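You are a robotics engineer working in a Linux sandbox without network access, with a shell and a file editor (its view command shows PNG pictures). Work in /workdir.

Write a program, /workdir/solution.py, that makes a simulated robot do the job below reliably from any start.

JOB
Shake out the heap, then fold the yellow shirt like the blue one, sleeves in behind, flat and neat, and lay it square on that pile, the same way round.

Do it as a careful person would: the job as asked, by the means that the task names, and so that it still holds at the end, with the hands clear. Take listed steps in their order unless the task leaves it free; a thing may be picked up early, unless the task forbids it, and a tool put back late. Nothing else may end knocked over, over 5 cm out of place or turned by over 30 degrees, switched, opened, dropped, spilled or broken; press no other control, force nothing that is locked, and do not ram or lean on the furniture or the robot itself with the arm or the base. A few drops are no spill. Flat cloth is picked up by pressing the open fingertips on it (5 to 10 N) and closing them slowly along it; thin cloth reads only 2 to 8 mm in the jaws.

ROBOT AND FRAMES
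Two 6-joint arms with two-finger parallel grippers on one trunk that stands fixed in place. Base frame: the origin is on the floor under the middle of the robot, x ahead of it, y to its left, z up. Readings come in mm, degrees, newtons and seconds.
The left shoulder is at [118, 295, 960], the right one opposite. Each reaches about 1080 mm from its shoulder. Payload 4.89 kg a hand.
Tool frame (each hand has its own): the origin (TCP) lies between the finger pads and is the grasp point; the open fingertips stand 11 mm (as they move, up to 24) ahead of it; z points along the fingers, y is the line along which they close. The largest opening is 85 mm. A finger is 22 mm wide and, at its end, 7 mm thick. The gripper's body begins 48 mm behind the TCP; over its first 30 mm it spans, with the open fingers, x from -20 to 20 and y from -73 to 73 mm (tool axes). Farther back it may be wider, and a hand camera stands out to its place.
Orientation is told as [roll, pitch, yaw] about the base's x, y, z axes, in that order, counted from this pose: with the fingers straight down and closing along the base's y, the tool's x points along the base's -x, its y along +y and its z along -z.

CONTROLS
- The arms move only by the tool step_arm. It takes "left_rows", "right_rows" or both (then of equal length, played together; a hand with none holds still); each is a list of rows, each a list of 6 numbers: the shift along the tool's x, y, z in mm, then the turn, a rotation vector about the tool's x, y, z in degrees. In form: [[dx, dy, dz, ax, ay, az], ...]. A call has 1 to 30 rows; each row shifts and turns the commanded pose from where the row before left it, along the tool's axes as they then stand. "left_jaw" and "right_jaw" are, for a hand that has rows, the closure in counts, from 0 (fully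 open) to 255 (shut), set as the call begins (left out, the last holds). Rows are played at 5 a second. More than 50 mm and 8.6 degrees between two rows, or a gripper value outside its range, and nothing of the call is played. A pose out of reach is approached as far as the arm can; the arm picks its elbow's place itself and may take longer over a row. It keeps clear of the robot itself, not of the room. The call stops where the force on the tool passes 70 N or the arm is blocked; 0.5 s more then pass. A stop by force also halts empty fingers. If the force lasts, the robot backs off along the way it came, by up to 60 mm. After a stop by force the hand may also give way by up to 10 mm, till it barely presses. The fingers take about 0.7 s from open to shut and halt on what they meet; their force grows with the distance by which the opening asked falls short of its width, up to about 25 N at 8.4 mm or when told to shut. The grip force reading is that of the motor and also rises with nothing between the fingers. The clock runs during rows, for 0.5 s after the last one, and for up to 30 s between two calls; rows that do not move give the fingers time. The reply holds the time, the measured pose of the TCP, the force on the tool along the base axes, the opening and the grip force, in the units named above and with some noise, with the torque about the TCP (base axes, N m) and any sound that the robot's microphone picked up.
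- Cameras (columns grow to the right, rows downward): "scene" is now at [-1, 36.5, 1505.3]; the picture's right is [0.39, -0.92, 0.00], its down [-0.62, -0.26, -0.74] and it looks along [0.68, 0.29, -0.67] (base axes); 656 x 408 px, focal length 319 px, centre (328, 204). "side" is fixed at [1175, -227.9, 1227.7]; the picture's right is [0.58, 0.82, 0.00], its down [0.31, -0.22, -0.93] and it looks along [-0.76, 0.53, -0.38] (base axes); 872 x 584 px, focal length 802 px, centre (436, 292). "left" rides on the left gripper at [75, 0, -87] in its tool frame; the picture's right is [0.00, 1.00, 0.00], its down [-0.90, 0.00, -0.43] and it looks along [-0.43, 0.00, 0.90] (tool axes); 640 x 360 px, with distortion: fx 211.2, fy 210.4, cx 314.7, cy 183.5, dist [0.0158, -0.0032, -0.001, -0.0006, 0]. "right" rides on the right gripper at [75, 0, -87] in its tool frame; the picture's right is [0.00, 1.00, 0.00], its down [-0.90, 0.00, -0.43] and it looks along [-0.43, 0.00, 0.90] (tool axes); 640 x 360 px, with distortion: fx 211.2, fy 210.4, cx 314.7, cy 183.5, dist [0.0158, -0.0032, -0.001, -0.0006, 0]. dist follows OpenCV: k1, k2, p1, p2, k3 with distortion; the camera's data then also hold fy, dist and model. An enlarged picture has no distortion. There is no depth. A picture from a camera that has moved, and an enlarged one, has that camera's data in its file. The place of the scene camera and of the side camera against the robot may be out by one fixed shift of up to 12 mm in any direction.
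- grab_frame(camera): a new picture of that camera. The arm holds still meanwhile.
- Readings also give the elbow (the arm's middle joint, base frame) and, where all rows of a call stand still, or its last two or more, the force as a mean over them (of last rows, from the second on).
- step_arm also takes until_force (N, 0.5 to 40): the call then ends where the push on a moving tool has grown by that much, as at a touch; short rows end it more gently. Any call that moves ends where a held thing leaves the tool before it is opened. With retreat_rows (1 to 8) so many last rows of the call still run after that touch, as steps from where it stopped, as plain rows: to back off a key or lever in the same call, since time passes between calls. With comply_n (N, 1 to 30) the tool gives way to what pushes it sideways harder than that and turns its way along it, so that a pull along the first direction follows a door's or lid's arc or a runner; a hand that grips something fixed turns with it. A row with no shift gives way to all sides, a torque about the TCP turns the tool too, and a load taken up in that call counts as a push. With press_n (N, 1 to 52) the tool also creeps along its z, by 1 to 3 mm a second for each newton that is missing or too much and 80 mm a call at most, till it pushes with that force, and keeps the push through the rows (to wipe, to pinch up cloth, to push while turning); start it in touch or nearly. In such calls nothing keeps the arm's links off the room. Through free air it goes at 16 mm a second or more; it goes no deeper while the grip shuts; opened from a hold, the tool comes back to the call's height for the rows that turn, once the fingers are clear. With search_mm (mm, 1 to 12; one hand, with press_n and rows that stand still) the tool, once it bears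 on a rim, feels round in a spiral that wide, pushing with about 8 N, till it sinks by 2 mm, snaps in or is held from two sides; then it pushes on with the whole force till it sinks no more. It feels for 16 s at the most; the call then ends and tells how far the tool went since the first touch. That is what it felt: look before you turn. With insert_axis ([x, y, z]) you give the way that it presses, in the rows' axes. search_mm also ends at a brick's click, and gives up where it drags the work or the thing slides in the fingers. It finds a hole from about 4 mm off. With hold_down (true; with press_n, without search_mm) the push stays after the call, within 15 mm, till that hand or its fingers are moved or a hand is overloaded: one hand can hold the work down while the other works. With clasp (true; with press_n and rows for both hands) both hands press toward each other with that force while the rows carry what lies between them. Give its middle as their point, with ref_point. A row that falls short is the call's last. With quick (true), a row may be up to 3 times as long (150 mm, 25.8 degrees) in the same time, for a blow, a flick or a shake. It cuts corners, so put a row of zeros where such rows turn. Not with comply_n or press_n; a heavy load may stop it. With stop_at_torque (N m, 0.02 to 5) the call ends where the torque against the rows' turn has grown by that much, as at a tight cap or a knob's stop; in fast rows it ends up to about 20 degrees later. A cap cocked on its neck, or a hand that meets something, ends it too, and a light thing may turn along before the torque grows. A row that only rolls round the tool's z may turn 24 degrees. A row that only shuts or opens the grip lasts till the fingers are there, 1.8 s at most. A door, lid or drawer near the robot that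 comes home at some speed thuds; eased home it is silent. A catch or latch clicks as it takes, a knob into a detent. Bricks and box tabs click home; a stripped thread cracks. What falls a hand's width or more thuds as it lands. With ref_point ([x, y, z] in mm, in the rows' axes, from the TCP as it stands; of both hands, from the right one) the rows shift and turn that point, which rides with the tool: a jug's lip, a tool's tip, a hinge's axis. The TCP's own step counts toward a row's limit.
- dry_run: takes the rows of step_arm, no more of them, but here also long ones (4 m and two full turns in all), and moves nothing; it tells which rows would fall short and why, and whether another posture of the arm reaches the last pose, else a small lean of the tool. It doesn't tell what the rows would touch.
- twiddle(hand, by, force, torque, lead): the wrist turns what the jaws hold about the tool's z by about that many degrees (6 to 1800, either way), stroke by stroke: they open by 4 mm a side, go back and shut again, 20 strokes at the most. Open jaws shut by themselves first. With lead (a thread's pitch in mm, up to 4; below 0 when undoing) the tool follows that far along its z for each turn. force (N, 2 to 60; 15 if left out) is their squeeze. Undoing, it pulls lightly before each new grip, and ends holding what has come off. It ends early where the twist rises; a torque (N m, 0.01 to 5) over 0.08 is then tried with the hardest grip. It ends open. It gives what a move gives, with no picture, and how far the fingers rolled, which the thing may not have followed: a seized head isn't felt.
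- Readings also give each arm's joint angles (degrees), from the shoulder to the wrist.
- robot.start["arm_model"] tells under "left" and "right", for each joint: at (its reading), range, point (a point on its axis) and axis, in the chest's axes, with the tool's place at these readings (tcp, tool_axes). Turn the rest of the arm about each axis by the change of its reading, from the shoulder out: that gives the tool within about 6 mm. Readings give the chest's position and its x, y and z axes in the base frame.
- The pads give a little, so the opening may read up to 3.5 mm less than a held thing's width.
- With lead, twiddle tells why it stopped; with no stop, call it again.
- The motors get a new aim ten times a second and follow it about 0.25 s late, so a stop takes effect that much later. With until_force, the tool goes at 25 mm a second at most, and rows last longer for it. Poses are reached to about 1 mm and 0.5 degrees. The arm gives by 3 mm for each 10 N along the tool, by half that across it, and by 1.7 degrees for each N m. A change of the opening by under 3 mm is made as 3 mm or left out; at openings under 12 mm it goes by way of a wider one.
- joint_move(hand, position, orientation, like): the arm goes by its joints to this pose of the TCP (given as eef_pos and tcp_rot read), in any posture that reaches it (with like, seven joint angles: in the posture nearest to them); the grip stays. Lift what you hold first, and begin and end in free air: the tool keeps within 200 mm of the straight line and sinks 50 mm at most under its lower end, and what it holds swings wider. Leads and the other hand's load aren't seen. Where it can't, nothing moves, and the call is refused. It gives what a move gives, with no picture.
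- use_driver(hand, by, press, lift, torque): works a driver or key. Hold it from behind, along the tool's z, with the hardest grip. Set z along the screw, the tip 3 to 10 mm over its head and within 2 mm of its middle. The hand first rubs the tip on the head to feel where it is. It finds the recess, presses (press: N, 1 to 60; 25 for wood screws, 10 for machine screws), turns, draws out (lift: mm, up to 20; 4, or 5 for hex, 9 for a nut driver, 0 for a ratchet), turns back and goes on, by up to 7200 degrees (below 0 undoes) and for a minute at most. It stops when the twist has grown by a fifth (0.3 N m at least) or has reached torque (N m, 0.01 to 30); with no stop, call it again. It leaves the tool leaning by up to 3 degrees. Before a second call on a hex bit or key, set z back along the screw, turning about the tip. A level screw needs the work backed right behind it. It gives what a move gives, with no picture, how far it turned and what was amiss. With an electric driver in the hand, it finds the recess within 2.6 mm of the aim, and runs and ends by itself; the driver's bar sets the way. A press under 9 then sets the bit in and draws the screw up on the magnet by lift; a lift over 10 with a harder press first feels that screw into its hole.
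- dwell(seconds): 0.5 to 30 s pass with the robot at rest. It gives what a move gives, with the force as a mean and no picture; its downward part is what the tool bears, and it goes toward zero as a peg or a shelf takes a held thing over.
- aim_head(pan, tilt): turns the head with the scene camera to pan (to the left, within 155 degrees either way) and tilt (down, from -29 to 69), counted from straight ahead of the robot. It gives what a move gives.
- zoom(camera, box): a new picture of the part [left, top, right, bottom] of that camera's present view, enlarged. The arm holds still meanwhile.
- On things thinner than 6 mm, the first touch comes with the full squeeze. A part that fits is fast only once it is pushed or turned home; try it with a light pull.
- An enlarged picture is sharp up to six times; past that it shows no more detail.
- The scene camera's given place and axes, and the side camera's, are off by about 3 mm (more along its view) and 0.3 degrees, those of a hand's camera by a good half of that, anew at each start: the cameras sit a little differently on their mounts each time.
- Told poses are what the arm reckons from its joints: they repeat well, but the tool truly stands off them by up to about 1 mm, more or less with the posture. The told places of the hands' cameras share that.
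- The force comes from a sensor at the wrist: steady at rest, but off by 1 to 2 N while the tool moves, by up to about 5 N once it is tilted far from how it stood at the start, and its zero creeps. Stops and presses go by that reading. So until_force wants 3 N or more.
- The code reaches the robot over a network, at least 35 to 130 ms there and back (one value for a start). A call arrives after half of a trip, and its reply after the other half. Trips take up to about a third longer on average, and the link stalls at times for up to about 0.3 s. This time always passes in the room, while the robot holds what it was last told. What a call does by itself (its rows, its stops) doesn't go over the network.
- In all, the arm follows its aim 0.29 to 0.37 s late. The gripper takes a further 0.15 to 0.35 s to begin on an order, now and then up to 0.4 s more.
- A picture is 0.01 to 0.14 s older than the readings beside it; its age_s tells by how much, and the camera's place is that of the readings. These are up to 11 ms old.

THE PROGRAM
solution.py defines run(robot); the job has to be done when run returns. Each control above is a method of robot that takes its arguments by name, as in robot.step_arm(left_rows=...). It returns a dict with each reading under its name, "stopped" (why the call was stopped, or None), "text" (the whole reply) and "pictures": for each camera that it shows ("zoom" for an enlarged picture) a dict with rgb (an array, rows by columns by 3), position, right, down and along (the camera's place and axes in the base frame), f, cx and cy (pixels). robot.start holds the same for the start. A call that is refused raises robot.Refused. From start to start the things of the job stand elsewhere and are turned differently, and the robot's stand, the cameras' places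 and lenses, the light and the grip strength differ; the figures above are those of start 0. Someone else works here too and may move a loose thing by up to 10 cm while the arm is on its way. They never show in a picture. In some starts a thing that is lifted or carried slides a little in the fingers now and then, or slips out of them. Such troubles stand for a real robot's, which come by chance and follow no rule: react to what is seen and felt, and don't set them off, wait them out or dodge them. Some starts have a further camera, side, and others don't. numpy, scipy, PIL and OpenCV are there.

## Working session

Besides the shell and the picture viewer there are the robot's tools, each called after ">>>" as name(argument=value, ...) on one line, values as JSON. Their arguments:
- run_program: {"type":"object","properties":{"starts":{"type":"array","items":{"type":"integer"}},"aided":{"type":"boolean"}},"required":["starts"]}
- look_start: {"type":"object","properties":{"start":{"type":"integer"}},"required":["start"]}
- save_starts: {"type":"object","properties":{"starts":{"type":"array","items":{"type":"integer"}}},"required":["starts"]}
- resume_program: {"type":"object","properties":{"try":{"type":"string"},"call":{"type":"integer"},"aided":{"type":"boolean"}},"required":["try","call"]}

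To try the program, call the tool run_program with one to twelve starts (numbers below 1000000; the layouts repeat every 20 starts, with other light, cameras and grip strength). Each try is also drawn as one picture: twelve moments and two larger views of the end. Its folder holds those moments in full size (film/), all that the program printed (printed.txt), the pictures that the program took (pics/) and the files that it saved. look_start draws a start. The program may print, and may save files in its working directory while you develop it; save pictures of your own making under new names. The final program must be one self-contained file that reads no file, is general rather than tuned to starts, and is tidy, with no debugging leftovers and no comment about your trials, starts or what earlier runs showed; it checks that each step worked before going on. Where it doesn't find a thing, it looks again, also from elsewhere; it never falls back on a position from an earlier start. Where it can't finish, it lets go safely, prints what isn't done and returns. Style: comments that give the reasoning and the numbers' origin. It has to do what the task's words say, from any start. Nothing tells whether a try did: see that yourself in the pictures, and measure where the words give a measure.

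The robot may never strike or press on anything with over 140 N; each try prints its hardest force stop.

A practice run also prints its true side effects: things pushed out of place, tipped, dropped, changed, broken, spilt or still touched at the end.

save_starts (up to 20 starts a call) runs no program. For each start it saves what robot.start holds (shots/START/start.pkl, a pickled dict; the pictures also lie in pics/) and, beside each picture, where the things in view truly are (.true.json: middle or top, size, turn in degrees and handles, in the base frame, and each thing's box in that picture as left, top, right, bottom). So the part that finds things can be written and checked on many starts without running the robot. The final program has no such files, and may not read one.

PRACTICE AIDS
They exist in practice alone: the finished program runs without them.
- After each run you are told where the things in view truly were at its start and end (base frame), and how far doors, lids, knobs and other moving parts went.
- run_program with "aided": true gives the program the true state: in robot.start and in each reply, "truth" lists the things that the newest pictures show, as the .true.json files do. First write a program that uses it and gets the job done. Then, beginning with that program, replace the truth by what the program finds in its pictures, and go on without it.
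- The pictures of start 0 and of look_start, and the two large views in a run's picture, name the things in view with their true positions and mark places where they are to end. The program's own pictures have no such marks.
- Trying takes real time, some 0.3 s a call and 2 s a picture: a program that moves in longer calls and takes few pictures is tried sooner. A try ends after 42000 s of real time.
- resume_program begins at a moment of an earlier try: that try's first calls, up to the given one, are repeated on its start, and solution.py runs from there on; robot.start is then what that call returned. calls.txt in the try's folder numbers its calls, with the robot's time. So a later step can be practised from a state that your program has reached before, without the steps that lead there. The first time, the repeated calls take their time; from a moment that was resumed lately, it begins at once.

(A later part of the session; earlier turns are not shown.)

```bash
cd /workdir && cat solution.py | sed -n 1,420p
```

```text
"""Shake out the yellow shirt, fold it like the blue one and lay it on the pile.

1. Feel the table's height and near edge; measure the pile and find its collar.
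2. Hang the heap up and take its lowest end, hand over hand, till both cuffs are held.
3. Shake it out, then lay it down, take it by the hem and draw it out face up.
4. Fold each side in behind the back with its sleeve, then the hem to the shoulders.
5. Take hem and shoulders together at the table's edge, and lay the shirt face up on the pile.

Each step is checked by the jaws' opening, the force or a picture. After a setback the shirt
is put down and the job begins afresh. Lengths are in mm, angles in degrees, in the base frame.
"""

import itertools

import cv2
import numpy as np
from scipy import ndimage
from scipy.spatial.distance import cdist
from scipy.spatial.transform import Rotation

HANDS = ("left", "right")
SIDE = {"left": 1, "right": -1}
OTHER = {"left": "right", "right": "left"}
UP = np.array([0.0, 0.0, 1.0])
FINGERS_DOWN = np.diag([-1.0, 1.0, -1.0])
TIPS = 24.0  # the shut fingertips stand this far ahead of the TCP
WIDE = 85.0  # the largest opening
FINGER = 22.0  # a finger's width; it is 7 mm thick


class Setback(Exception):
    """A step did not work out; the text says which."""


# ---------------------------------------------------------------- geometry

def vec(*numbers):
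    return np.array(numbers, float)


def norm(v):
    return float(np.linalg.norm(v))


def level(heading):
    """The horizontal unit vector with this heading (degrees from ahead to the left)."""
    angle = np.radians(heading)
    return np.stack([np.cos(angle), np.sin(angle), 0 * angle], axis=-1)


def heading_of(v):
    return np.degrees(np.arctan2(v[..., 1], v[..., 0]))


def nearest(angle, to, period=360):
    """The angle, give or take whole periods, that lies nearest to another."""
    return to + (angle - to + period / 2) % period - period / 2


def at_height(point, z):
    return vec(point[0], point[1], z)


def pose(point, heading=0.0, lean=0.0, tilt=0.0):
    """A hand's pose as six numbers, which can be added and blended. The point is that of
    the shut fingertips. The jaws close across `heading`, with the camera behind. From
    straight down, the tips are swung forward by `lean`, which leaves both at one height,
    and to the left by `tilt`."""
    return vec(*point, heading, lean, tilt)


def swing_back(opening):
    """The tips open on an arc, which draws them back by 13 mm when wide open."""
    return 13 * (opening / WIDE) ** 2.7


def half_turned(poses):
    """The same poses of the fingers, with the camera on the other side."""
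    return poses * (1, 1, 1, 1, -1, -1) + (0, 0, 0, 180, 0, 0)


def axes_of(poses):
    angles = poses[..., [3, 5, 4]] * (1, 1, -1)
    return Rotation.from_euler("ZXY", angles, degrees=True).as_matrix() @ FINGERS_DOWN


def ahead(start, distance):
    """The pose that far on along the fingers."""
    return start + pose(distance * axes_of(start)[:, 2])


class Frame:
    """A place and a heading. On the shirt: the hem's middle, and the way to the collar."""

    def __init__(self, origin, heading):
        self.origin, self.heading = origin, float(heading)

    def at(self, along, right=0.0, up=0.0):
        return (self.origin + along * level(self.heading) + right * level(self.heading - 90)
                + up * UP)

    def local(self, points):
        return [(points - self.origin) @ level(self.heading - angle) for angle in (0, 90)]

    def moved(self, along, right=0.0, turn=0.0):
        return Frame(self.at(along, right), self.heading + turn)


def shoulder(hand):
    """Where the arm's first two axes cross, after arm_model."""
    return vec(60, 420 * SIDE[hand], 960)


class Postures:
    """An arm's elbow-up postures for a list of poses. The lengths are those of arm_model."""

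    # Balls that cover the arm: two knuckles, the camera and the gripper's body (tool axes,
    # from the fingertips), then two on the wrist, four on the forearm, four on the upper arm.
    ON_HAND = np.array([(0, 45, -86), (0, -45, -86), (72, 0, -124), (0, 0, -149), (0, 0, -209)])
    RADII = np.array([26, 26, 30, 42, 42] + [58] * 6 + [70] * 3 + [90])

    def __init__(self, hand, poses):
        points, axes, base = poses[:, :3], axes_of(poses), shoulder(hand)
        flange = points - (242 + TIPS) * axes[..., 2]
        radius = np.maximum(np.hypot(*(flange - base).T[:2]), 135)
        heading = heading_of(flange - base) + SIDE[hand] * np.degrees(np.arcsin(134 / radius))
        out, across = level(heading), level(heading + 90)
        link = np.cross(axes[..., 2], across)
        freedom = np.linalg.norm(link, axis=1)
        link /= np.maximum(freedom, 1e-6)[:, None]
        wrist = flange - 100 * link
        forward, above = np.sum((wrist - base) * out, axis=1), wrist[:, 2] - base[2]
        self.stretch = np.hypot(forward, above)
        cosine = (425 ** 2 + self.stretch ** 2 - 392 ** 2) / (2 * 425 * self.stretch)
        rise = (np.arctan2(above, forward) + np.arccos(np.clip(cosine, -1, 1)))[:, None]
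        elbow = base + 425 * (np.cos(rise) * out + np.sin(rise) * UP)
        forearm_end = wrist + 127 * SIDE[hand] * across
        self.balls = np.stack([points + axes @ ball for ball in self.ON_HAND] + [flange, wrist]
                              + [forearm_end + share * (elbow - forearm_end)
                                 for share in (0, .2, .45, .7)]
                              + [base - 138 * SIDE[hand] * across + share * (elbow - base)
                                 for share in (.25, .5, .75, 1)], axis=1)
        roll = np.degrees(np.arccos(np.clip(-np.sum(link * axes[..., 0], axis=1), -1, 1)))
        # Short of the straight arm (817 mm), of the arm's own base, the wrist's singular posture
        # and the end of its roll (172 degrees).
        self.reachable = (self.stretch < 809) & (forward > 164) & (freedom > .3) & (roll < 169)
        self.easy = (self.stretch < 796) & (forward > 172) & (freedom > .45) & (roll < 160)

    @classmethod
    def gaps(cls, first, second):
        """The clearance between each of one arm's postures and each of the other's."""
        apart = cdist(first.reshape(-1, 3), second.reshape(-1, 3))
        apart = apart.reshape(len(first), -1, len(second), len(cls.RADII))
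        return ((apart - cls.RADII).min(3) - cls.RADII[:, None]).min(1)


# ---------------------------------------------------------------- moving

class Rig:
    """The robot, moved by poses in the base frame, clear of the table and the pile."""

    def __init__(self, robot):
        self.robot = robot
        self.reading = robot.start
        self.aim = {hand: self.measured(hand) for hand in HANDS}
        self.table = -np.inf  # the table's height, once it has been felt
        self.edge = 480.0  # the x of its near edge; until it is felt, where the hands wait
        self.pile = None
        self.head_view = None
        self.casts = {}  # each camera's colour cast
        self.jaws = dict.fromkeys(HANDS, WIDE)  # the openings last asked for

    def measured(self, hand):
        swing = Rotation.from_euler("xyz", self.reading[hand + "_tcp_rot"], degrees=True)
        heading, tilt, pitch = swing.as_euler("ZXY", degrees=True)
        tcp = vec(*self.reading[hand + "_eef_pos"])
        heading = nearest(heading, heading_of(tcp - shoulder(hand)))
        return ahead(pose(tcp, heading, -pitch, tilt), TIPS)

    def opening(self, hand):
        return self.reading[hand + "_gripper_width"]

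    def holds(self, *hands):
        """Shut on nothing the jaws read 0; one layer of cloth is about a millimetre."""
        return all(self.jaws[hand] == 0 and 0.6 < self.opening(hand) < 38 for hand in hands)

    def headroom(self, balls):
        """For each posture, how far the arm behind the fingers is from the table, the pile
        and the beam that the arms stand on (with 20 mm to spare, x < 145 and z < 817)."""
        blocks = [(self.edge - balls[..., 0], self.table), (balls[..., 0] - 145, 817)]
        if self.pile:
            blocks.append((self.pile.distance(balls), self.pile.middle[2]))
        room = np.min([np.hypot(np.maximum(beside, 0), np.maximum(balls[..., 2] - top, 0))
                       for beside, top in blocks], axis=0)
        return (room - Postures.RADII).min(1)

    def settle(self, wishes, touching=False):
        """The poses that lean least from the wished ones while both arms reach and stay
        clear, and the sum of the squared leans. Hands that are touching get no further
        tilt, as that would lift one fingertip."""
        changes = np.array([pose((0, 0, 0), 0, lean, tilt) for lean in range(-72, 73, 6)
                            for tilt in ([0] if touching else range(-45, 46, 15))
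                            if abs(lean) <= 48 or not touching])
        costs = changes[:, 4] ** 2 + 2 * changes[:, 5] ** 2
        choices = []
        for hand, wish in wishes.items():
            arm = Postures(hand, wish + changes)
            good = np.flatnonzero(arm.easy & (self.headroom(arm.balls) > 6))
            good = good[np.argsort(costs[good], kind="stable")[:36]]
            if not len(good):
                return None, np.inf
            choices.append((good, arm.balls[good]))
        total = costs[choices[0][0]]
        if len(choices) == 2:
            total = total[:, None] + costs[choices[1][0]]
            total[Postures.gaps(choices[0][1], choices[1][1]) < 12] = np.inf
        best = np.unravel_index(np.argmin(total), total.shape)
        return {hand: wishes[hand] + changes[good[index]]
                for hand, (good, _), index in zip(wishes, choices, best)}, total[best]

    def plan(self, ways, touching=(), empty=False):
        """Settle each stop of the hands' ways; `touching` numbers the stops on the cloth.
        Hands that are still empty may do it all turned half round. None if nothing fits."""
        best, least = None, np.inf
        for turns in itertools.product({False, empty}, repeat=len(ways)):
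            turned = {}
            for (hand, way), turn in zip(ways.items(), turns):
                turned[hand] = way = half_turned(np.array(way)) if turn else np.array(way)
                about = heading_of(way[0, :3] - shoulder(hand)) if empty else self.aim[hand][3]
                way[:, 3] += nearest(way[0, 3], about) - way[0, 3]
            # A wrist that has far to roll costs time: 90 degrees count as 13 of lean.
            cost = sum(2 * abs(way[0, 3] - self.aim[hand][3]) for hand, way in turned.items())
            stops = []
            for index, wishes in enumerate(zip(*turned.values())):
                stop, price = self.settle(dict(zip(ways, wishes)), index in touching)
                stops.append(stop)
                cost += price * (1 if index in touching else .2)
                if cost >= least:
                    break
            else:
                best, least = {hand: [stop[hand] for stop in stops] for hand in ways}, cost
        return best

    def tracks(self, ways, speed, smooth=1, wait=0, rest=0):
        """One pose a row for each hand, in step through the stops at up to `speed` mm/s.
        `smooth` averages the progress over so many rows: over one period of its swing,
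        that leaves hanging cloth at rest. `wait` and `rest` rows stand still at the
        beginning and at the end."""
        legs = max(len(way) for way in ways.values())
        ways = {hand: np.array([self.aim[hand], *way] + [way[-1]] * (legs - len(way)))
                for hand, way in ways.items()}
        steps = np.diff(np.array(list(ways.values())), axis=1)
        turning = np.abs(steps[..., 3:]).sum(2)
        # The TCP's step counts, which a turn about the tips adds to: 0.42 mm a degree.
        rows = np.maximum(np.linalg.norm(steps[..., :3], axis=2) * 5 / speed,
                          turning / (22 if speed > 230 else 8.4)).max(0)
        marks = np.concatenate([[0], np.cumsum(np.maximum(rows, 1e-3))])
        count = int(np.ceil(marks[-1]))
        pace = np.convolve(np.full(count, marks[-1] / count), np.full(smooth, 1 / smooth))
        progress = np.cumsum(np.pad(pace, (wait, rest)))
        return {hand: np.stack([np.interp(progress, marks, column) for column in way.T], axis=1)
                for hand, way in ways.items()}

    def clear(self, tracks):
        """Whether the arms can follow the tracks without meeting anything."""
        count = len(next(iter(tracks.values())))
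        arms = {hand: Postures(hand, tracks.get(hand, np.tile(self.aim[hand], (count, 1))))
                for hand in HANDS}
        return (Postures.gaps(arms["left"].balls, arms["right"].balls).diagonal().min() > -4
                and all(arms[hand].reachable.all() and self.headroom(arms[hand].balls).min() > 0
                        for hand in tracks))

    def play(self, tracks, jaws=None, pressing=False, **options):
        """Play the tracks; `jaws` gives openings in mm, and `pressing` says that the hands may
        come to bear on something. Tells whether they got to the end."""
        for first in range(0, len(next(iter(tracks.values()))), 30):
            order = dict(options)
            for hand, track in tracks.items():
                poses = np.array([self.aim[hand], *track[first:first + 30]])
                axes = axes_of(poses)
                back = axes[:-1].transpose(0, 2, 1)
                shifts = back @ np.diff(poses[:, :3] - TIPS * axes[..., 2], axis=0)[..., None]
                turns = Rotation.from_matrix(back @ axes[1:]).as_rotvec(degrees=True)
                order[hand + "_rows"] = np.hstack([shifts[..., 0], turns]).tolist()
                if jaws and hand in jaws:
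                    self.jaws[hand] = jaws[hand]
                    order[hand + "_jaw"] = int(round(255 * (1 - jaws[hand] / WIDE)))
            self.reading = self.robot.step_arm(**order)
            arrived = not self.reading["stopped"]
            for hand in tracks:
                self.aim[hand] = tracks[hand][first:first + 30][-1]
                # Rows count from the commanded pose. That is the aim unless the call was cut
                # short; under a push it lies deeper than the hand by what the arm gives.
                now = self.measured(hand)
                now[3] = nearest(now[3], self.aim[hand][3])
                miss, twist = norm((now - self.aim[hand])[:3]), norm((now - self.aim[hand])[3:])
                if "press_n" in options and not self.reading["stopped"]:
                    self.aim[hand] = ahead(now, .35 * options["press_n"])
                elif self.reading["stopped"] or twist > 2 or miss > (12 if pressing else 2.5):
                    self.aim[hand] = now
                arrived = arrived and miss < 20 and twist < 8
            if not arrived:
                return False
        return True

    def repaired(self, ways):
        """The ways, if need be with settled stops put in between till they are clear."""
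        for _ in range(3):
            if not ways or self.clear(self.tracks(ways, 240)):
                return ways
            ways = self.plan({hand: [stop for last, coming in zip([self.aim[hand], *way], way)
                                     for stop in ((last + coming) / 2, coming)]
                              for hand, way in ways.items()})
        return None

    def move(self, ways, speed=230, jaws=None, smooth=1, wait=0, rest=0, **options):
        """Move the hands through their stops. Tells whether they got to the end."""
        ways = self.repaired(ways)
        if not ways:
            raise Setback("the arms found no clear way")
        if speed > 230:
            options["quick"] = True
        return self.play(self.tracks(ways, speed, smooth, wait, rest), jaws, **options)

    def in_turns(self, ways):
        """The ways for both hands at once if that is clear, else for one after the other."""
        for first in (None, *ways):
            order = {hand: way if not first else way + [way[-1]] if hand == first else
                     [way[0]] + way for hand, way in ways.items()}
            if self.clear(self.tracks(order, 240)):
                return order
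        return self.repaired(ways)

    def grip(self, jaws, rows=5):
        """Set the openings. Five rows cover the gripper's delay and its stroke. They sway by a
        hair, because rows that stand still would each wait for the fingers."""
        sway = np.outer(np.arange(rows)[::-1] % 2, pose((.3, 0, 0)))
        self.play({hand: self.aim[hand] + sway for hand in jaws}, jaws)

    def picture(self, camera):
        picture = self.robot.grab_frame(camera=camera)["pictures"][camera]
        view = View(picture, self.casts.get(camera))
        self.casts[camera] = view.cast
        return view

    def turn_head(self, pan, tilt):
        self.robot.aim_head(pan=float(pan), tilt=float(tilt))
        self.head_view = self.picture("scene")

    def close_up(self, points):
        """An enlarged picture from the head that takes in all these points."""
        pixels = self.head_view.pixels(np.array(points))
        size = vec(*self.head_view.rgb.shape[1::-1])
        low, high = np.clip(pixels.min(0), 0, size - 40), np.clip(pixels.max(0), 40, size)
        box = [int(number) for number in (*low, *high)]
        picture = self.robot.zoom(camera="scene", box=box)["pictures"]["zoom"]
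        return View(picture, self.head_view.cast)


# ---------------------------------------------------------------- seeing

class View:
    """A picture with its camera, cleared of the colour cast. Where that isn't known yet,
    the picture has to show the table, whose dull green top serves as a grey card."""

    TABLE_TINT = vec(.94, 1, .84)

    def __init__(self, picture, cast=None):
        self.data, self.eye = picture, vec(*picture["position"])
        self.rgb = cv2.GaussianBlur(np.array(picture["rgb"], np.float32) / 255, (0, 0), 0.7)
        if cast is None:
            # The middle of the arms' common reach, at a table's usual height.
            top = self.colours(floor_plan(vec(750, 150, 750), 220, 8))
            top = top[(top.sum(2) > .5 * np.percentile(top.sum(2), 70)) & ~yellow(top)]
            cast = np.median(top / (top[:, 1:2] + 1e-3), axis=0) / self.TABLE_TINT
        self.cast = cast
        self.rgb /= cast

    def pixels(self, points):
        data, rays = self.data, points - self.eye
        depth = np.maximum(rays @ vec(*data["along"]), 1e-3)
        x, y = rays @ vec(*data["right"]) / depth, rays @ vec(*data["down"]) / depth
        if data.get("dist") is not None:
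            k1, k2, p1, p2, k3 = data["dist"]
            x, y = np.clip(x, -2, 2), np.clip(y, -2, 2)  # the model holds in the picture only
            r2 = x * x + y * y
            gain = 1 + r2 * (k1 + r2 * (k2 + r2 * k3))
            x, y = (x * gain + 2 * p1 * x * y + p2 * (r2 + 2 * x * x),
                    y * gain + 2 * p2 * x * y + p1 * (r2 + 2 * y * y))
        return np.stack([data["f"] * x + data["cx"],
                         data.get("fy", data["f"]) * y + data["cy"]], axis=-1)

    def colours(self, grid):
        """The picture as it falls on a grid of points: RGB, black outside it."""
        where = np.clip(self.pixels(grid), -9, 9999).astype(np.float32)
        return cv2.remap(self.rgb, where[..., 0], where[..., 1], cv2.INTER_LINEAR)


def coloured(rgb, hues, saturation, brightness=.07):
    hue, strength, value = cv2.split(cv2.cvtColor(rgb, cv2.COLOR_RGB2HSV))
    return (((hue - hues[0]) % 360 < hues[1] - hues[0]) & (strength > saturation)
            & (value > brightness))


def yellow(rgb):
    """The shirt's hue is 36 to 46 degrees and wood's under 33. Where the shirt is
    overexposed, its hue rises to 70 and it pales."""
    return coloured(rgb, (33, 62), .47) | coloured(rgb, (42, 73), .23, .88)


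def blue(rgb):
    return coloured(rgb, (195, 250), .2)


def red(rgb):
    return coloured(rgb, (-15, 20), 0.5)


def disc(diameter):
    size = int(diameter) | 1
```

View /workdir/v/a.png

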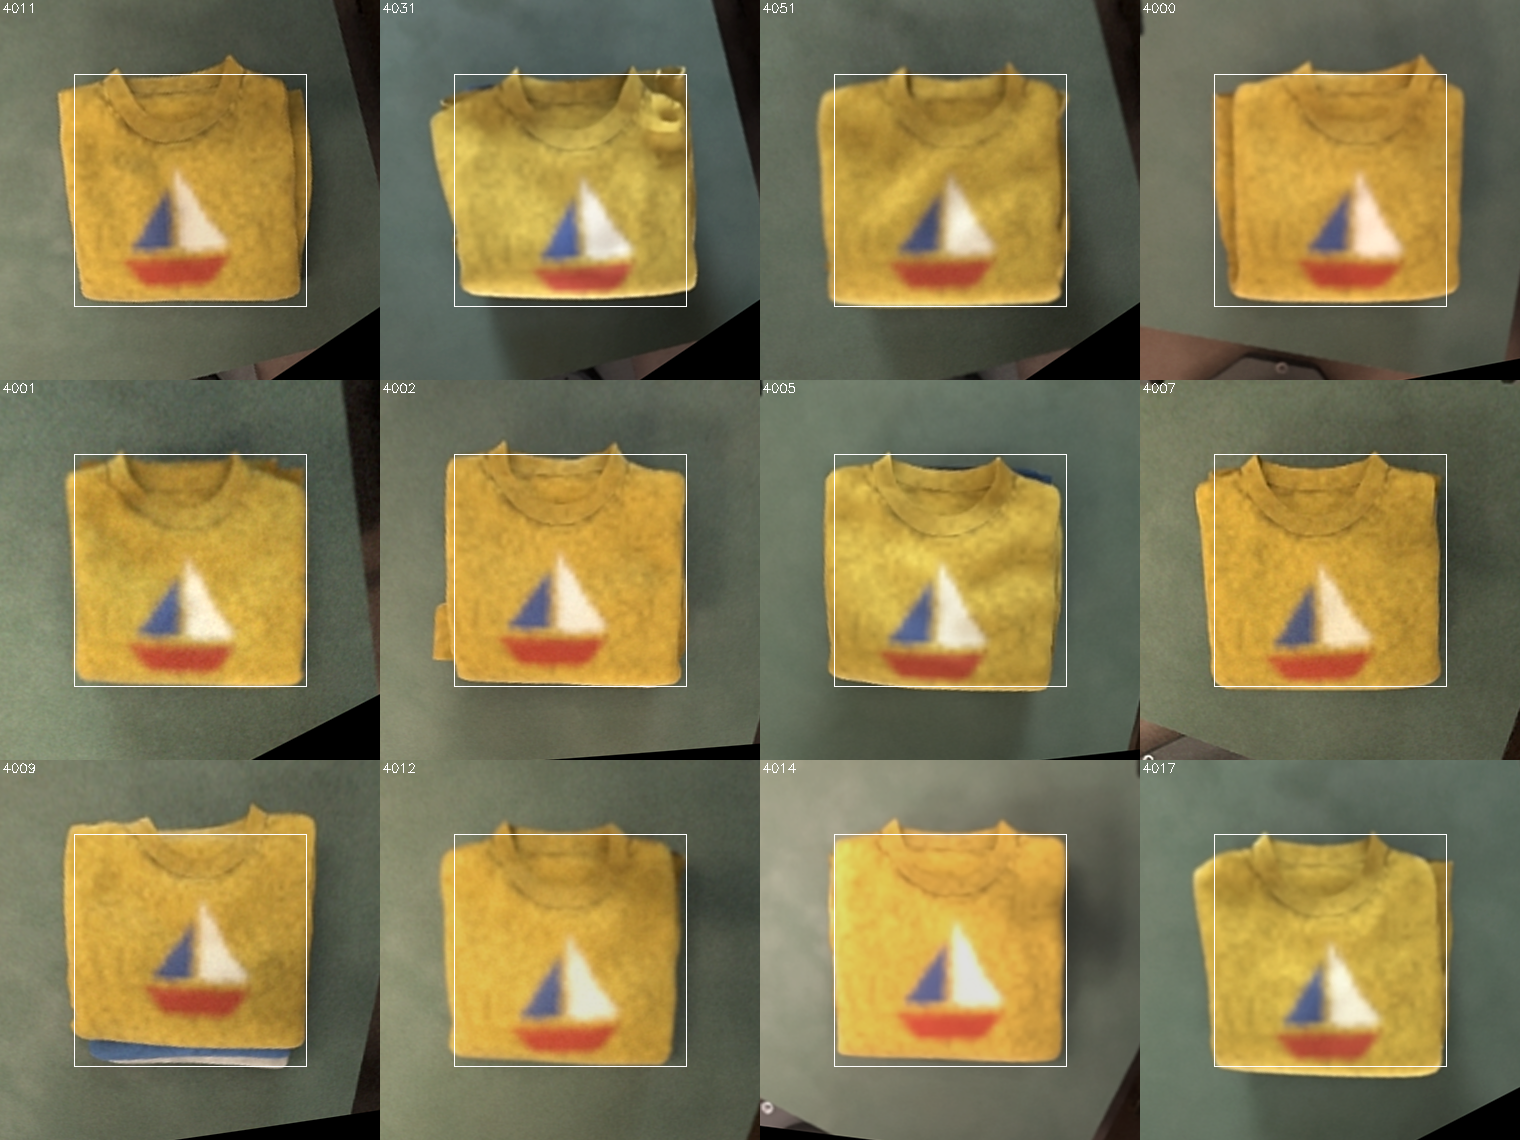

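```bash
cd /workdir && cat solution.py | sed -n 420,900p
```

```text
    size = int(diameter) | 1
    return cv2.getStructuringElement(cv2.MORPH_ELLIPSE, (size, size))


def opened(mask, diameter):
    return cv2.morphologyEx(mask.astype(np.uint8), cv2.MORPH_OPEN, disc(diameter)) > 0


def largest(mask):
    """The largest patch of a mask with its holes filled."""
    labels, count = ndimage.label(mask)
    if not count:
        return mask
    return ndimage.binary_fill_holes(labels == 1 + np.argmax(np.bincount(labels.ravel())[1:]))


def plane(origin, down, right, rows, columns):
    """A grid of points: origin + row * down + column * right."""
    return origin + rows[:, None, None] * down + columns[None, :, None] * right


def hanging_ends(view, top):
    """The lower ends of the cloth that hangs from `top`, as seen on the upright plane
    through it: for each the middle of its last 30 mm, and its width."""
    step, band = 3.0, 10
    grid = plane(top, -UP, level(heading_of(top - view.eye) - 90),
                 np.arange(0, 840, step), np.arange(-240, 240, step))
    labels, _ = ndimage.label(opened(yellow(view.colours(grid)), 3))
    mask = (labels > 0) & (np.bincount(labels.ravel())[labels] * step ** 2 > 1500)
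    bottom = np.where(mask.any(0), len(mask) - 1 - np.argmax(mask[::-1], axis=0), -1)
    bottom[[0, -1]] = -1
    unused, ends = bottom.copy(), []
    while unused.max() > 30 and len(ends) < 4:
        first = last = int(np.argmax(unused))
        row = bottom[first]
        while row - band <= bottom[first - 1] <= row:
            first -= 1
        while row - band <= bottom[last + 1] <= row:
            last += 1
        unused[max(first - 3, 0):last + 4] = -1
        if max(bottom[first - 1], bottom[last + 1]) < row and last - first >= 3:
            window = np.s_[row - band:row + 1, first:last + 1]
            ends.append((grid[window][mask[window]].mean(0), (last - first + 1) * step))
    return ends


def crossing(first_view, first_point, second_view, second_point):
    """Where the second view's ray passes closest to the first's, and how far apart they are."""
    one, two = first_point - first_view.eye, second_point - second_view.eye
    s, t = np.linalg.lstsq(np.c_[one, -two], second_view.eye - first_view.eye, rcond=None)[0]
    point = second_view.eye + t * two
    return point, norm(first_view.eye + s * one - point)


def lowest_end(head_view, hand_view, top):
    """The lowest hanging end that both cameras agree on, and its width for the hand."""
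    found = []
    for (seen, _), (felt, width) in itertools.product(hanging_ends(head_view, top),
                                                      hanging_ends(hand_view, top)):
        point, gap = crossing(head_view, seen, hand_view, felt)
        if gap < 35 and norm((point - top)[:2]) < 170:
            scale = norm(point - hand_view.eye) / norm(felt - hand_view.eye)
            found.append((point[2] + gap, point, width * scale))
    return min(found, key=lambda end: end[0])[1:] if found else (None, None)


def floor_plan(middle, reach, step, heading=0.0):
    """A level square grid round `middle`; rows run along `heading`, columns to its left."""
    steps = np.arange(-reach, reach + step / 2, step)
    return plane(middle, level(heading), level(heading + 90), steps, steps)


def workspace(z, step=5.0):
    """A grid over all that the arms can reach ahead of the robot."""
    return plane(vec(0, 0, z), level(0), level(90),
                 np.arange(250, 1100, step), np.arange(-450, 800, step))


def height_of_laundry(first_view, second_view):
    """The height at which the yellow and blue patches of two views fall on each other."""
    def overlap(z):
        one, two = (view.colours(workspace(z, 10)) for view in (first_view, second_view))
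        return sum(np.sum(colour(one) & colour(two)) / (1 + np.sum(colour(two)))
                   for colour in (yellow, blue))
    best = max(range(500, 950, 10), key=overlap)
    return best if overlap(best) > 0.5 else None


def bare_top(view, z, known):
    """The grid and mask of the bare table top: all that is tinted like the surroundings of
    the point `known`. Shade changes the log tint by under 0.05; the floor's is 0.35 off."""
    grid = workspace(z)
    rgb = view.colours(grid)
    tint = np.log(rgb[..., 1:] + .01) - np.log(rgb[..., :1] + .01)
    seen = (rgb.sum(2) > .2) & ~yellow(rgb) & ~blue(rgb)
    sample = seen & (np.linalg.norm(grid - at_height(known, z), axis=2) < 170)
    if not sample.any():
        return grid, sample
    alike = np.linalg.norm(tint - np.median(tint[sample], axis=0), axis=2) < .17
    return grid, largest(opened(alike & seen, 3)) & alike


class Pile:
    """The pile's top: its middle, the heading to its collar, its length and its width."""

    def __init__(self, middle, heading, length, width):
        self.middle, self.heading, self.length, self.width = middle, heading, length, width

    @classmethod
    def seen_in(cls, view, near):
        """The pile in a view from above, or None if no whole oblong of blue is there.
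        Its top is domed, with the outline 20 mm lower."""
        grid = floor_plan(near - 20 * UP, 260, 2)
        points = grid[largest(opened(blue(view.colours(grid)), 9))]
        if len(points) < 3000:
            return None
        (x, y), sides, angle = cv2.minAreaRect(points[:, :2].astype(np.float32))
        if len(points) * 4 < .88 * sides[0] * sides[1]:
            return None
        ways = [cls(vec(x, y, near[2]), nearest(angle + 90 * quarter, 0),
                    sides[quarter % 2], sides[1 - quarter % 2]) for quarter in range(4)]
        return max(ways, key=lambda pile: pile.seams(view))

    def seams(self, view):
        """How much fine line work shows where the collar would be."""
        grid = plane(self.middle, level(self.heading), level(self.heading + 90),
                     np.arange(.12 * self.length, .43 * self.length),
                     np.arange(-.3 * self.width, .3 * self.width))
        light = np.log(view.colours(grid).sum(2) + .03)
        return np.std(cv2.GaussianBlur(light, (0, 0), 2) - cv2.GaussianBlur(light, (0, 0), 6))

    def distance(self, points):
        """The level distance to it; the shirts below may stand out by 12 mm."""
        offsets = points - self.middle
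        return np.hypot(*(np.maximum(abs(offsets @ level(self.heading + angle)) - size / 2 - 12, 0)
                          for angle, size in ((0, self.length), (90, self.width))))


class Cloth:
    """The yellow shirt as it lies round `near`, seen from above."""

    STEP = 2.0

    # Half of a crew neck and its shoulder in mm: along the shirt, and out from its middle.
    NECKLINE = np.array([(0, -10), (0, 10), (4, 30), (11, 40), (19, 50), (12, 62), (6, 75),
                         (0, 88), (-6, 100)])

    def __init__(self, view, near):
        self.grid = floor_plan(near, 440, self.STEP)
        self.rgb = view.colours(self.grid)
        self.mask = largest(opened(yellow(self.rgb), 3))
        self.points = self.grid[self.mask]
        self.area = len(self.points) * self.STEP ** 2
        if self.area < 5000:
            raise Setback("the shirt was not in sight")

    def depth(self, mask):
        cells = cv2.distanceTransform(mask.astype(np.uint8), cv2.DIST_L2, 5)
        return self.STEP * np.minimum(cells, len(mask))

    def trunk(self):
        """The points of what is over 100 mm wide, which leaves out the sleeves. The 24 mm
        more put back the corners."""
        return self.grid[self.mask & (self.depth(self.depth(self.mask) < 50) < 74)]

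    def end_corners(self, heading):
        """The left and right corners of the trunk's end that points toward `heading`."""
        points = self.trunk()
        if not len(points):
            raise Setback("the shirt's body was not in sight")
        along = points @ level(heading)
        points = points[along > along.max() - 90]
        return [points[np.argsort(points @ level(heading + angle))[-3:]].mean(0)
                for angle in (45, -45)]

    @staticmethod
    def limits(keys, values, stations):
        picks = [values[abs(keys - station) < 3] for station in stations]
        if not all(len(pick) for pick in picks):
            raise Setback("the shirt does not lie as it was put down")
        return np.array([(pick.min(), pick.max()) for pick in picks]).T

    def sides(self, frame, stations):
        """How far to the right the left edge and the right edge lie, at these places along."""
        return self.limits(*frame.local(self.points), stations)

    def ends(self, frame, stations):
        """How far along the cloth begins and ends, at these places to the right."""
        return self.limits(*frame.local(self.points)[::-1], stations)

    def take_in_print(self):
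        """Where the print runs over a fold it leaves a bay in the yellow, which this fills.
        Returns the print's points."""
        corners = cv2.convexHull(cv2.findNonZero(self.mask.astype(np.uint8)))
        hull = cv2.fillConvexPoly(np.zeros(self.mask.shape, np.uint8), corners, 1) > 0
        motif = largest(~opened(~opened(hull & ~yellow(self.rgb), 3), 5))
        self.mask |= motif
        self.points = self.grid[self.mask]
        return self.grid[motif]

    def creases(self):
        """The points in narrow shadows, a fifth darker than the cloth on either side."""
        shade = cv2.morphologyEx(np.log(self.rgb[..., 0] + .02), cv2.MORPH_BLACKHAT, disc(15))
        return self.grid[(shade > .2) & (self.depth(self.mask & yellow(self.rgb)) > 10)]

    def neck(self, hem, width):
        """The frame in which NECKLINE best fits the outline of the right shoulder, and the
        mean misfit from the collar's tip on. The body is about 1.33 hems long."""
        off_outline = np.minimum(self.depth(self.mask) + self.depth(~self.mask) - self.STEP, 14)
        shifts = np.array(list(itertools.product(np.arange(-26, 27, 2.), repeat=2)))
        motif = self.grid[largest(opened(self.mask & red(self.rgb), 3))]
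        if len(motif) > 100:  # the print is centred, so it shows which way the body runs
            hem = Frame(hem.origin, heading_of(motif.mean(0) - hem.origin))
        origins = hem.at(1.33 * width + shifts[:, :1], shifts[:, 1:])
        fits = []
        for turn in range(-16, 17, 4):
            line = Frame(vec(0, 0, 0), hem.heading + turn).at(*self.NECKLINE.T[..., None])
            cells = (origins[:, None] + line - self.grid[0, 0])[..., :2] / self.STEP
            misfit = ndimage.map_coordinates(off_outline, cells.T, order=1, cval=14)
            cost = misfit.mean(0) + np.sum((shifts / (25, 16)) ** 2, axis=1) + (turn / 14) ** 2
            best = np.argmin(cost)
            fits.append((cost[best], Frame(origins[best], hem.heading + turn),
                         misfit[4:, best].mean()))
        return min(fits, key=lambda fit: fit[0])[1:]


def misplacement(view, pile):
    """How far the shirt on the pile lies ahead of its place and to the right of it, and how
    far it is turned. This goes by its near half, as the hands hide the rest. The fold belongs
    11 mm inside the pile's edge, because its round spreads when it is patted flat."""
    frame = Frame(pile.middle + 4 * UP, pile.heading)
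    cloth = Cloth(view, frame.origin)
    cloth.take_in_print()
    across, along = np.arange(-48, 49, 8.), np.arange(-45, 31, 5.)
    fold = squared(frame.moved(0, 0, 90), across, cloth.ends(frame, -across)[0])
    middle = squared(frame, along, cloth.sides(frame, along).mean(0))
    return (frame.local(fold.origin)[0] + pile.length / 2 - 11, frame.local(middle.origin)[1],
            (fold.heading - 90 + middle.heading) / 2 - frame.heading)


def fault_on_pile(view, pile):
    """What is amiss with the shirt on the pile by the task's measures; None if nothing is."""
    frame = Frame(pile.middle + 12 * UP, pile.heading)
    cloth = Cloth(view, frame.origin)
    motif, stations = cloth.take_in_print(), range(-54, 55, 9)
    edges = np.median([cloth.ends(frame, stations), cloth.sides(frame, stations)], axis=2)
    utmost = np.array([(places.min(), places.max()) for places in frame.local(cloth.points)])
    off = edges - np.outer((pile.length, pile.width), (-.5, .5))
    uncovered = opened(blue(cloth.rgb) & ~cloth.mask, 15) & (pile.distance(cloth.grid) < 100)
    if abs(off).max() > 25 or abs(np.diff(off)).max() > 25 or uncovered.any():
        return "the shirt does not match the pile's edges"
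    # The collar's own tips stand 7 mm farther out than a stray part may.
    if (abs(utmost - edges) > ((15, 22), (15, 15))).any():
        return "a part of the shirt sticks out"
    # The print lies centred under the collar, so it tells where that is.
    if len(motif) < 200 or frame.local(motif.mean(0))[0] > -.1 * pile.length:
        return "the shirt does not lie the same way round as the pile"
    if abs(frame.local(motif.mean(0))[1] - edges[1].mean()) > 18:
        return "the shirt's front lies off the middle"
    # A flat collar throws up to 700 mm2 of shadow. Below it, 260 mm2 are a crease 50 mm long.
    on_chest = frame.local(cloth.creases())[0] < pile.length / 6
    if len(on_chest) > 850 / Cloth.STEP ** 2 or on_chest.sum() > 260 / Cloth.STEP ** 2:
        return "the shirt is creased"
    return None


def squared(frame, stations, rights):
    """The frame moved sideways and turned onto the line through most of these places."""
    first, second = np.triu_indices(len(stations), 3)
    slope = np.median((rights[second] - rights[first]) / (stations[second] - stations[first]))
    return frame.moved(0, np.median(rights - slope * stations), -np.degrees(np.arctan(slope)))


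def hanging_sheet(view, left, right):
    """The cloth that hangs between two points, seen on their upright plane in steps of
    3 mm: its outline's mask, and the mask of its yellow."""
    grid = plane((left + right) / 2, -UP, level(heading_of(right - left)),
                 np.arange(0, 600, 3.), np.arange(-210, 210, 3.))
    cloth = yellow(view.colours(grid))
    return largest(opened(cloth, 3)), cloth


def drop_of(sheet):
    """How far down a hanging sheet reaches."""
    return 3 * np.flatnonzero(sheet.any(1)).max(initial=0)


def cloth_at_palm(view, hand):
    """Whether a hand's own camera shows cloth in the last 12 mm before its palm. A sleeve
    fills a fifth of the width between the open knuckles, or more."""
    _, across, along = axes_of(hand).T
    grid = plane(hand[:3], along, across, np.arange(-70., -58), np.arange(-38., 39))
    return yellow(view.colours(grid)).mean() > .1


def hem_hangs_free(view, left_cuff, right_cuff):
    """Held by its cuffs, the shirt drapes over its armpits. A free body ends in a level
    hem about a third of the span wide, and nearly as far down."""
    mask, _ = hanging_sheet(view, left_cuff, right_cuff)
    depth = 3 * (len(mask) - np.argmax(mask[::-1], axis=0) - np.median(np.argmax(mask, axis=0)))
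    depth, span = depth * mask.any(0), norm(left_cuff - right_cuff)
    return depth.max() > .27 * span and .32 < 3 * np.sum(depth > depth.max() - 45) / span < .45


# ---------------------------------------------------------------- the job

HANG = vec(700, 80, 1590)  # as high as both arms reach, in full view of the head
GAZE = vec(18, 38)  # the head's pan and tilt that show the table and what hangs over it
# Heading and lean of a hand that holds the cloth up there, and of one that takes its end.
HOLD = {"left": (-25, 75), "right": (40, 85)}
TAKE = {"left": (-22, 72), "right": (55, 72)}


def both(value):
    return {hand: value for hand in HANDS}


def by_hand(stops):
    """From a list of stops, each with a pose for every hand, to a way for every hand."""
    return {hand: [stop[hand] for stop in stops] for hand in stops[0]}


def raised(start, height):
    return start + pose(height * UP)


class Job:
    """The steps of the job. Each raises Setback where it finds that it did not work."""

    def __init__(self, robot):
        self.rig = Rig(robot)
        self.from_head = None  # the pile as the head saw it
        self.hem = None  # the frame of the shirt as it lies
        self.width = self.length = None  # of its body
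        self.half = None  # from its middle to the line of a side fold

    # ---- looking round

    def aside(self, hand):
        """Out of the cameras' way, but over the table in case cloth clings to the hand."""
        return pose((max(self.rig.edge + 20, 470), {"left": 720, "right": -230}[hand], 1080),
                    {"left": 0, "right": 30}[hand])

    def go(self, goals, jaws=None):
        """Send the hands to these poses by way of free air; a hand with none steps aside.
        If the straight way leads too near an arm's own base, they go round farther out."""
        rig = self.rig
        for out, up in ((0, 110), (570, 170), (640, 280)):
            ways = {}
            for hand in HANDS:
                ends = rig.aim[hand], goals.get(hand, self.aside(hand))
                ways[hand] = [end + pose((max(out - end[0], 0), 0, max(rig.table + up - end[2], 0)))
                              for end in ends] + [ends[1]]
            ways = rig.in_turns(ways)
            if ways:
                break
        if not rig.move(ways, 620, jaws):
            raise Setback("a hand was stopped on its way")

    def look_down(self, hand, target, heading, height=540):
        """A picture from above, with `target` 16 degrees over the picture's middle, clear
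        of the fingers. Where the arm can't get right above, it looks from nearer by."""
        for back in range(0, 700, 30):
            # The camera sits at (75, 0, -87) on the tool and looks 25.5 degrees inward.
            eye = pose(target + height * UP - back * level(heading), heading,
                       np.degrees(np.arctan2(back, height)) + 16 - 25.5)
            stand = eye + pose(axes_of(eye) @ vec(-75, 0, 87 + TIPS))
            if Postures(hand, stand[None]).easy[0]:
                self.go({hand: stand}, {hand: WIDE})
                return self.rig.picture(hand)
        raise Setback("a thing lies out of the arms' reach")

    def feel_height(self, hand, point):
        """Lower the shut fingertips from `point` till they touch."""
        rig = self.rig
        start = rig.settle({hand: pose(point, heading_of(point - shoulder(hand)))}, True)[0]
        if not start:
            raise Setback("a thing lies out of the arms' reach")
        self.go(start, {hand: 0})
        rig.play(rig.tracks({hand: [raised(start[hand], -140)]}, 25), until_force=3)
        if not rig.reading["stopped"]:
            raise Setback("nothing was felt under the hand")
        touch = rig.measured(hand)
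        return touch[2] - FINGER / 2 * abs(np.sin(np.radians(touch[4])))

    def feel_edge(self, seen):
        """The x of the table's near edge, felt with the side of the shut fingertips."""
        rig = self.rig
        start = pose((seen - 36, 120, rig.table - 12))
        self.go({"left": raised(start, 35)}, {"left": 0})
        rig.move({"left": [start]}, 25, until_force=4)
        rig.move({"left": [rig.aim["left"] + pose((50, 0, 0))]}, 12, until_force=3)
        touch = rig.measured("left")
        if not rig.reading["stopped"] or touch[2] > rig.table - 6:
            raise Setback("the table's edge was not felt")
        rig.move({"left": [touch + pose((-15, 0, 30))]})
        return touch[0] + FINGER / 2

    def overview(self, colour, z):
        """The middle of the largest patch of a colour, as the head sees it at height z.
        Blue that runs out of the workspace is a cap on the robot's own arm."""
        self.go({})
        for aside in (0, -33, 27):
            if aside:
                self.rig.turn_head(*GAZE + (aside, 0))
            grid = workspace(z)
            mask = opened(colour(self.rig.picture("scene").colours(grid)), 5)
            labels, _ = ndimage.label(mask)
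            rim = np.concatenate([labels[0], labels[-1], labels[:, 0], labels[:, -1]])
            points = grid[largest(mask & ~np.isin(labels, rim) if colour is blue else mask)]
            if aside:
                self.rig.turn_head(*GAZE)
            if len(points) > 300:  # 75 cm2, a quarter of a folded shirt
                return points.mean(0)
        raise Setback(f"the {colour.__name__} shirt was not found")

    def survey(self):
        """Find the table's height and near edge, and the pile."""
        rig = self.rig
        self.go({})
        rig.turn_head(*GAZE)
        for y in (260, 0, 520):
            self.go({"left": pose((570, y, 1170), 0, 0)})
            view = rig.picture("left")
            height = height_of_laundry(rig.head_view, view)
            if height:
                break
        else:
            raise Setback("the shirts were not found")
        heap, pile = self.overview(yellow, height), self.overview(blue, height)
        # The table is felt 70 mm clear of all things, near where the left hand waits.
        grid, bare = bare_top(view, height - 40, heap)
        spots = grid[ndimage.binary_erosion(bare, disc(29)) & (grid[..., 1] > 100)]
        if not len(spots):
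            raise Setback("no bare place was found on the table")
        spot = spots[np.argmin(np.linalg.norm(spots - vec(550, 600, height), axis=1))]
        rig.table = self.feel_height("left", at_height(spot, height + 10))
        grid, bare = bare_top(view, rig.table, heap)
        rig.edge = self.feel_edge(np.median(grid[np.argmax(bare, axis=0), 0, 0][bare.any(0)]))
        # The pile's size in a picture depends on its height, so it is measured once more.
        self.find_pile(pile)
        pile, rig.pile = rig.pile.middle, None
        top = self.feel_height("right", pile + 35 * UP)
        if top < rig.table + 12:
            raise Setback("the pile was not felt where it was seen")
        self.find_pile(at_height(pile, top))

    def find_pile(self, near):
        """Measure the pile with the right hand's camera, if need be from elsewhere."""
        for heading, height in ((20, 340), (50, 480), (-10, 480)):
            pile = Pile.seen_in(self.look_down("right", near, heading, height), near)
            if pile:
                self.rig.pile = pile
                self.from_head = self.glance_at_pile() or pile
                return
            near = self.overview(blue, near[2])
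        raise Setback("the pile could not be made out")

    def view_of_pile(self):
        middle = self.rig.pile.middle
        return self.rig.close_up([middle + vec(x, y, 0) for x in (-240, 240) for y in (-240, 240)])

    def glance_at_pile(self):
        return Pile.seen_in(self.view_of_pile(), self.rig.pile.middle)

    def follow_pile(self):
        """Somebody may move the pile. The head's place is known to 12 mm only, so the head
        just tells the change. A pile that seems to have shrunk is partly hidden."""
        pile, before, now = self.rig.pile, self.from_head, self.glance_at_pile()
        if now and abs(now.length + now.width - before.length - before.width) < 14:
            shift, turn = now.middle - before.middle, nearest(now.heading - before.heading, 0, 90)
            if norm(shift) > 9 or abs(turn) > 5:
                self.rig.pile = Pile(pile.middle + shift, pile.heading + turn,
                                     pile.length, pile.width)
                self.from_head = now

    # ---- from the heap to both cuffs
    # Whatever it hangs from, a long-sleeved shirt's lowest point is a cuff or a corner of
    # the hem; from either of those, the lowest is a cuff.

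    @staticmethod
```

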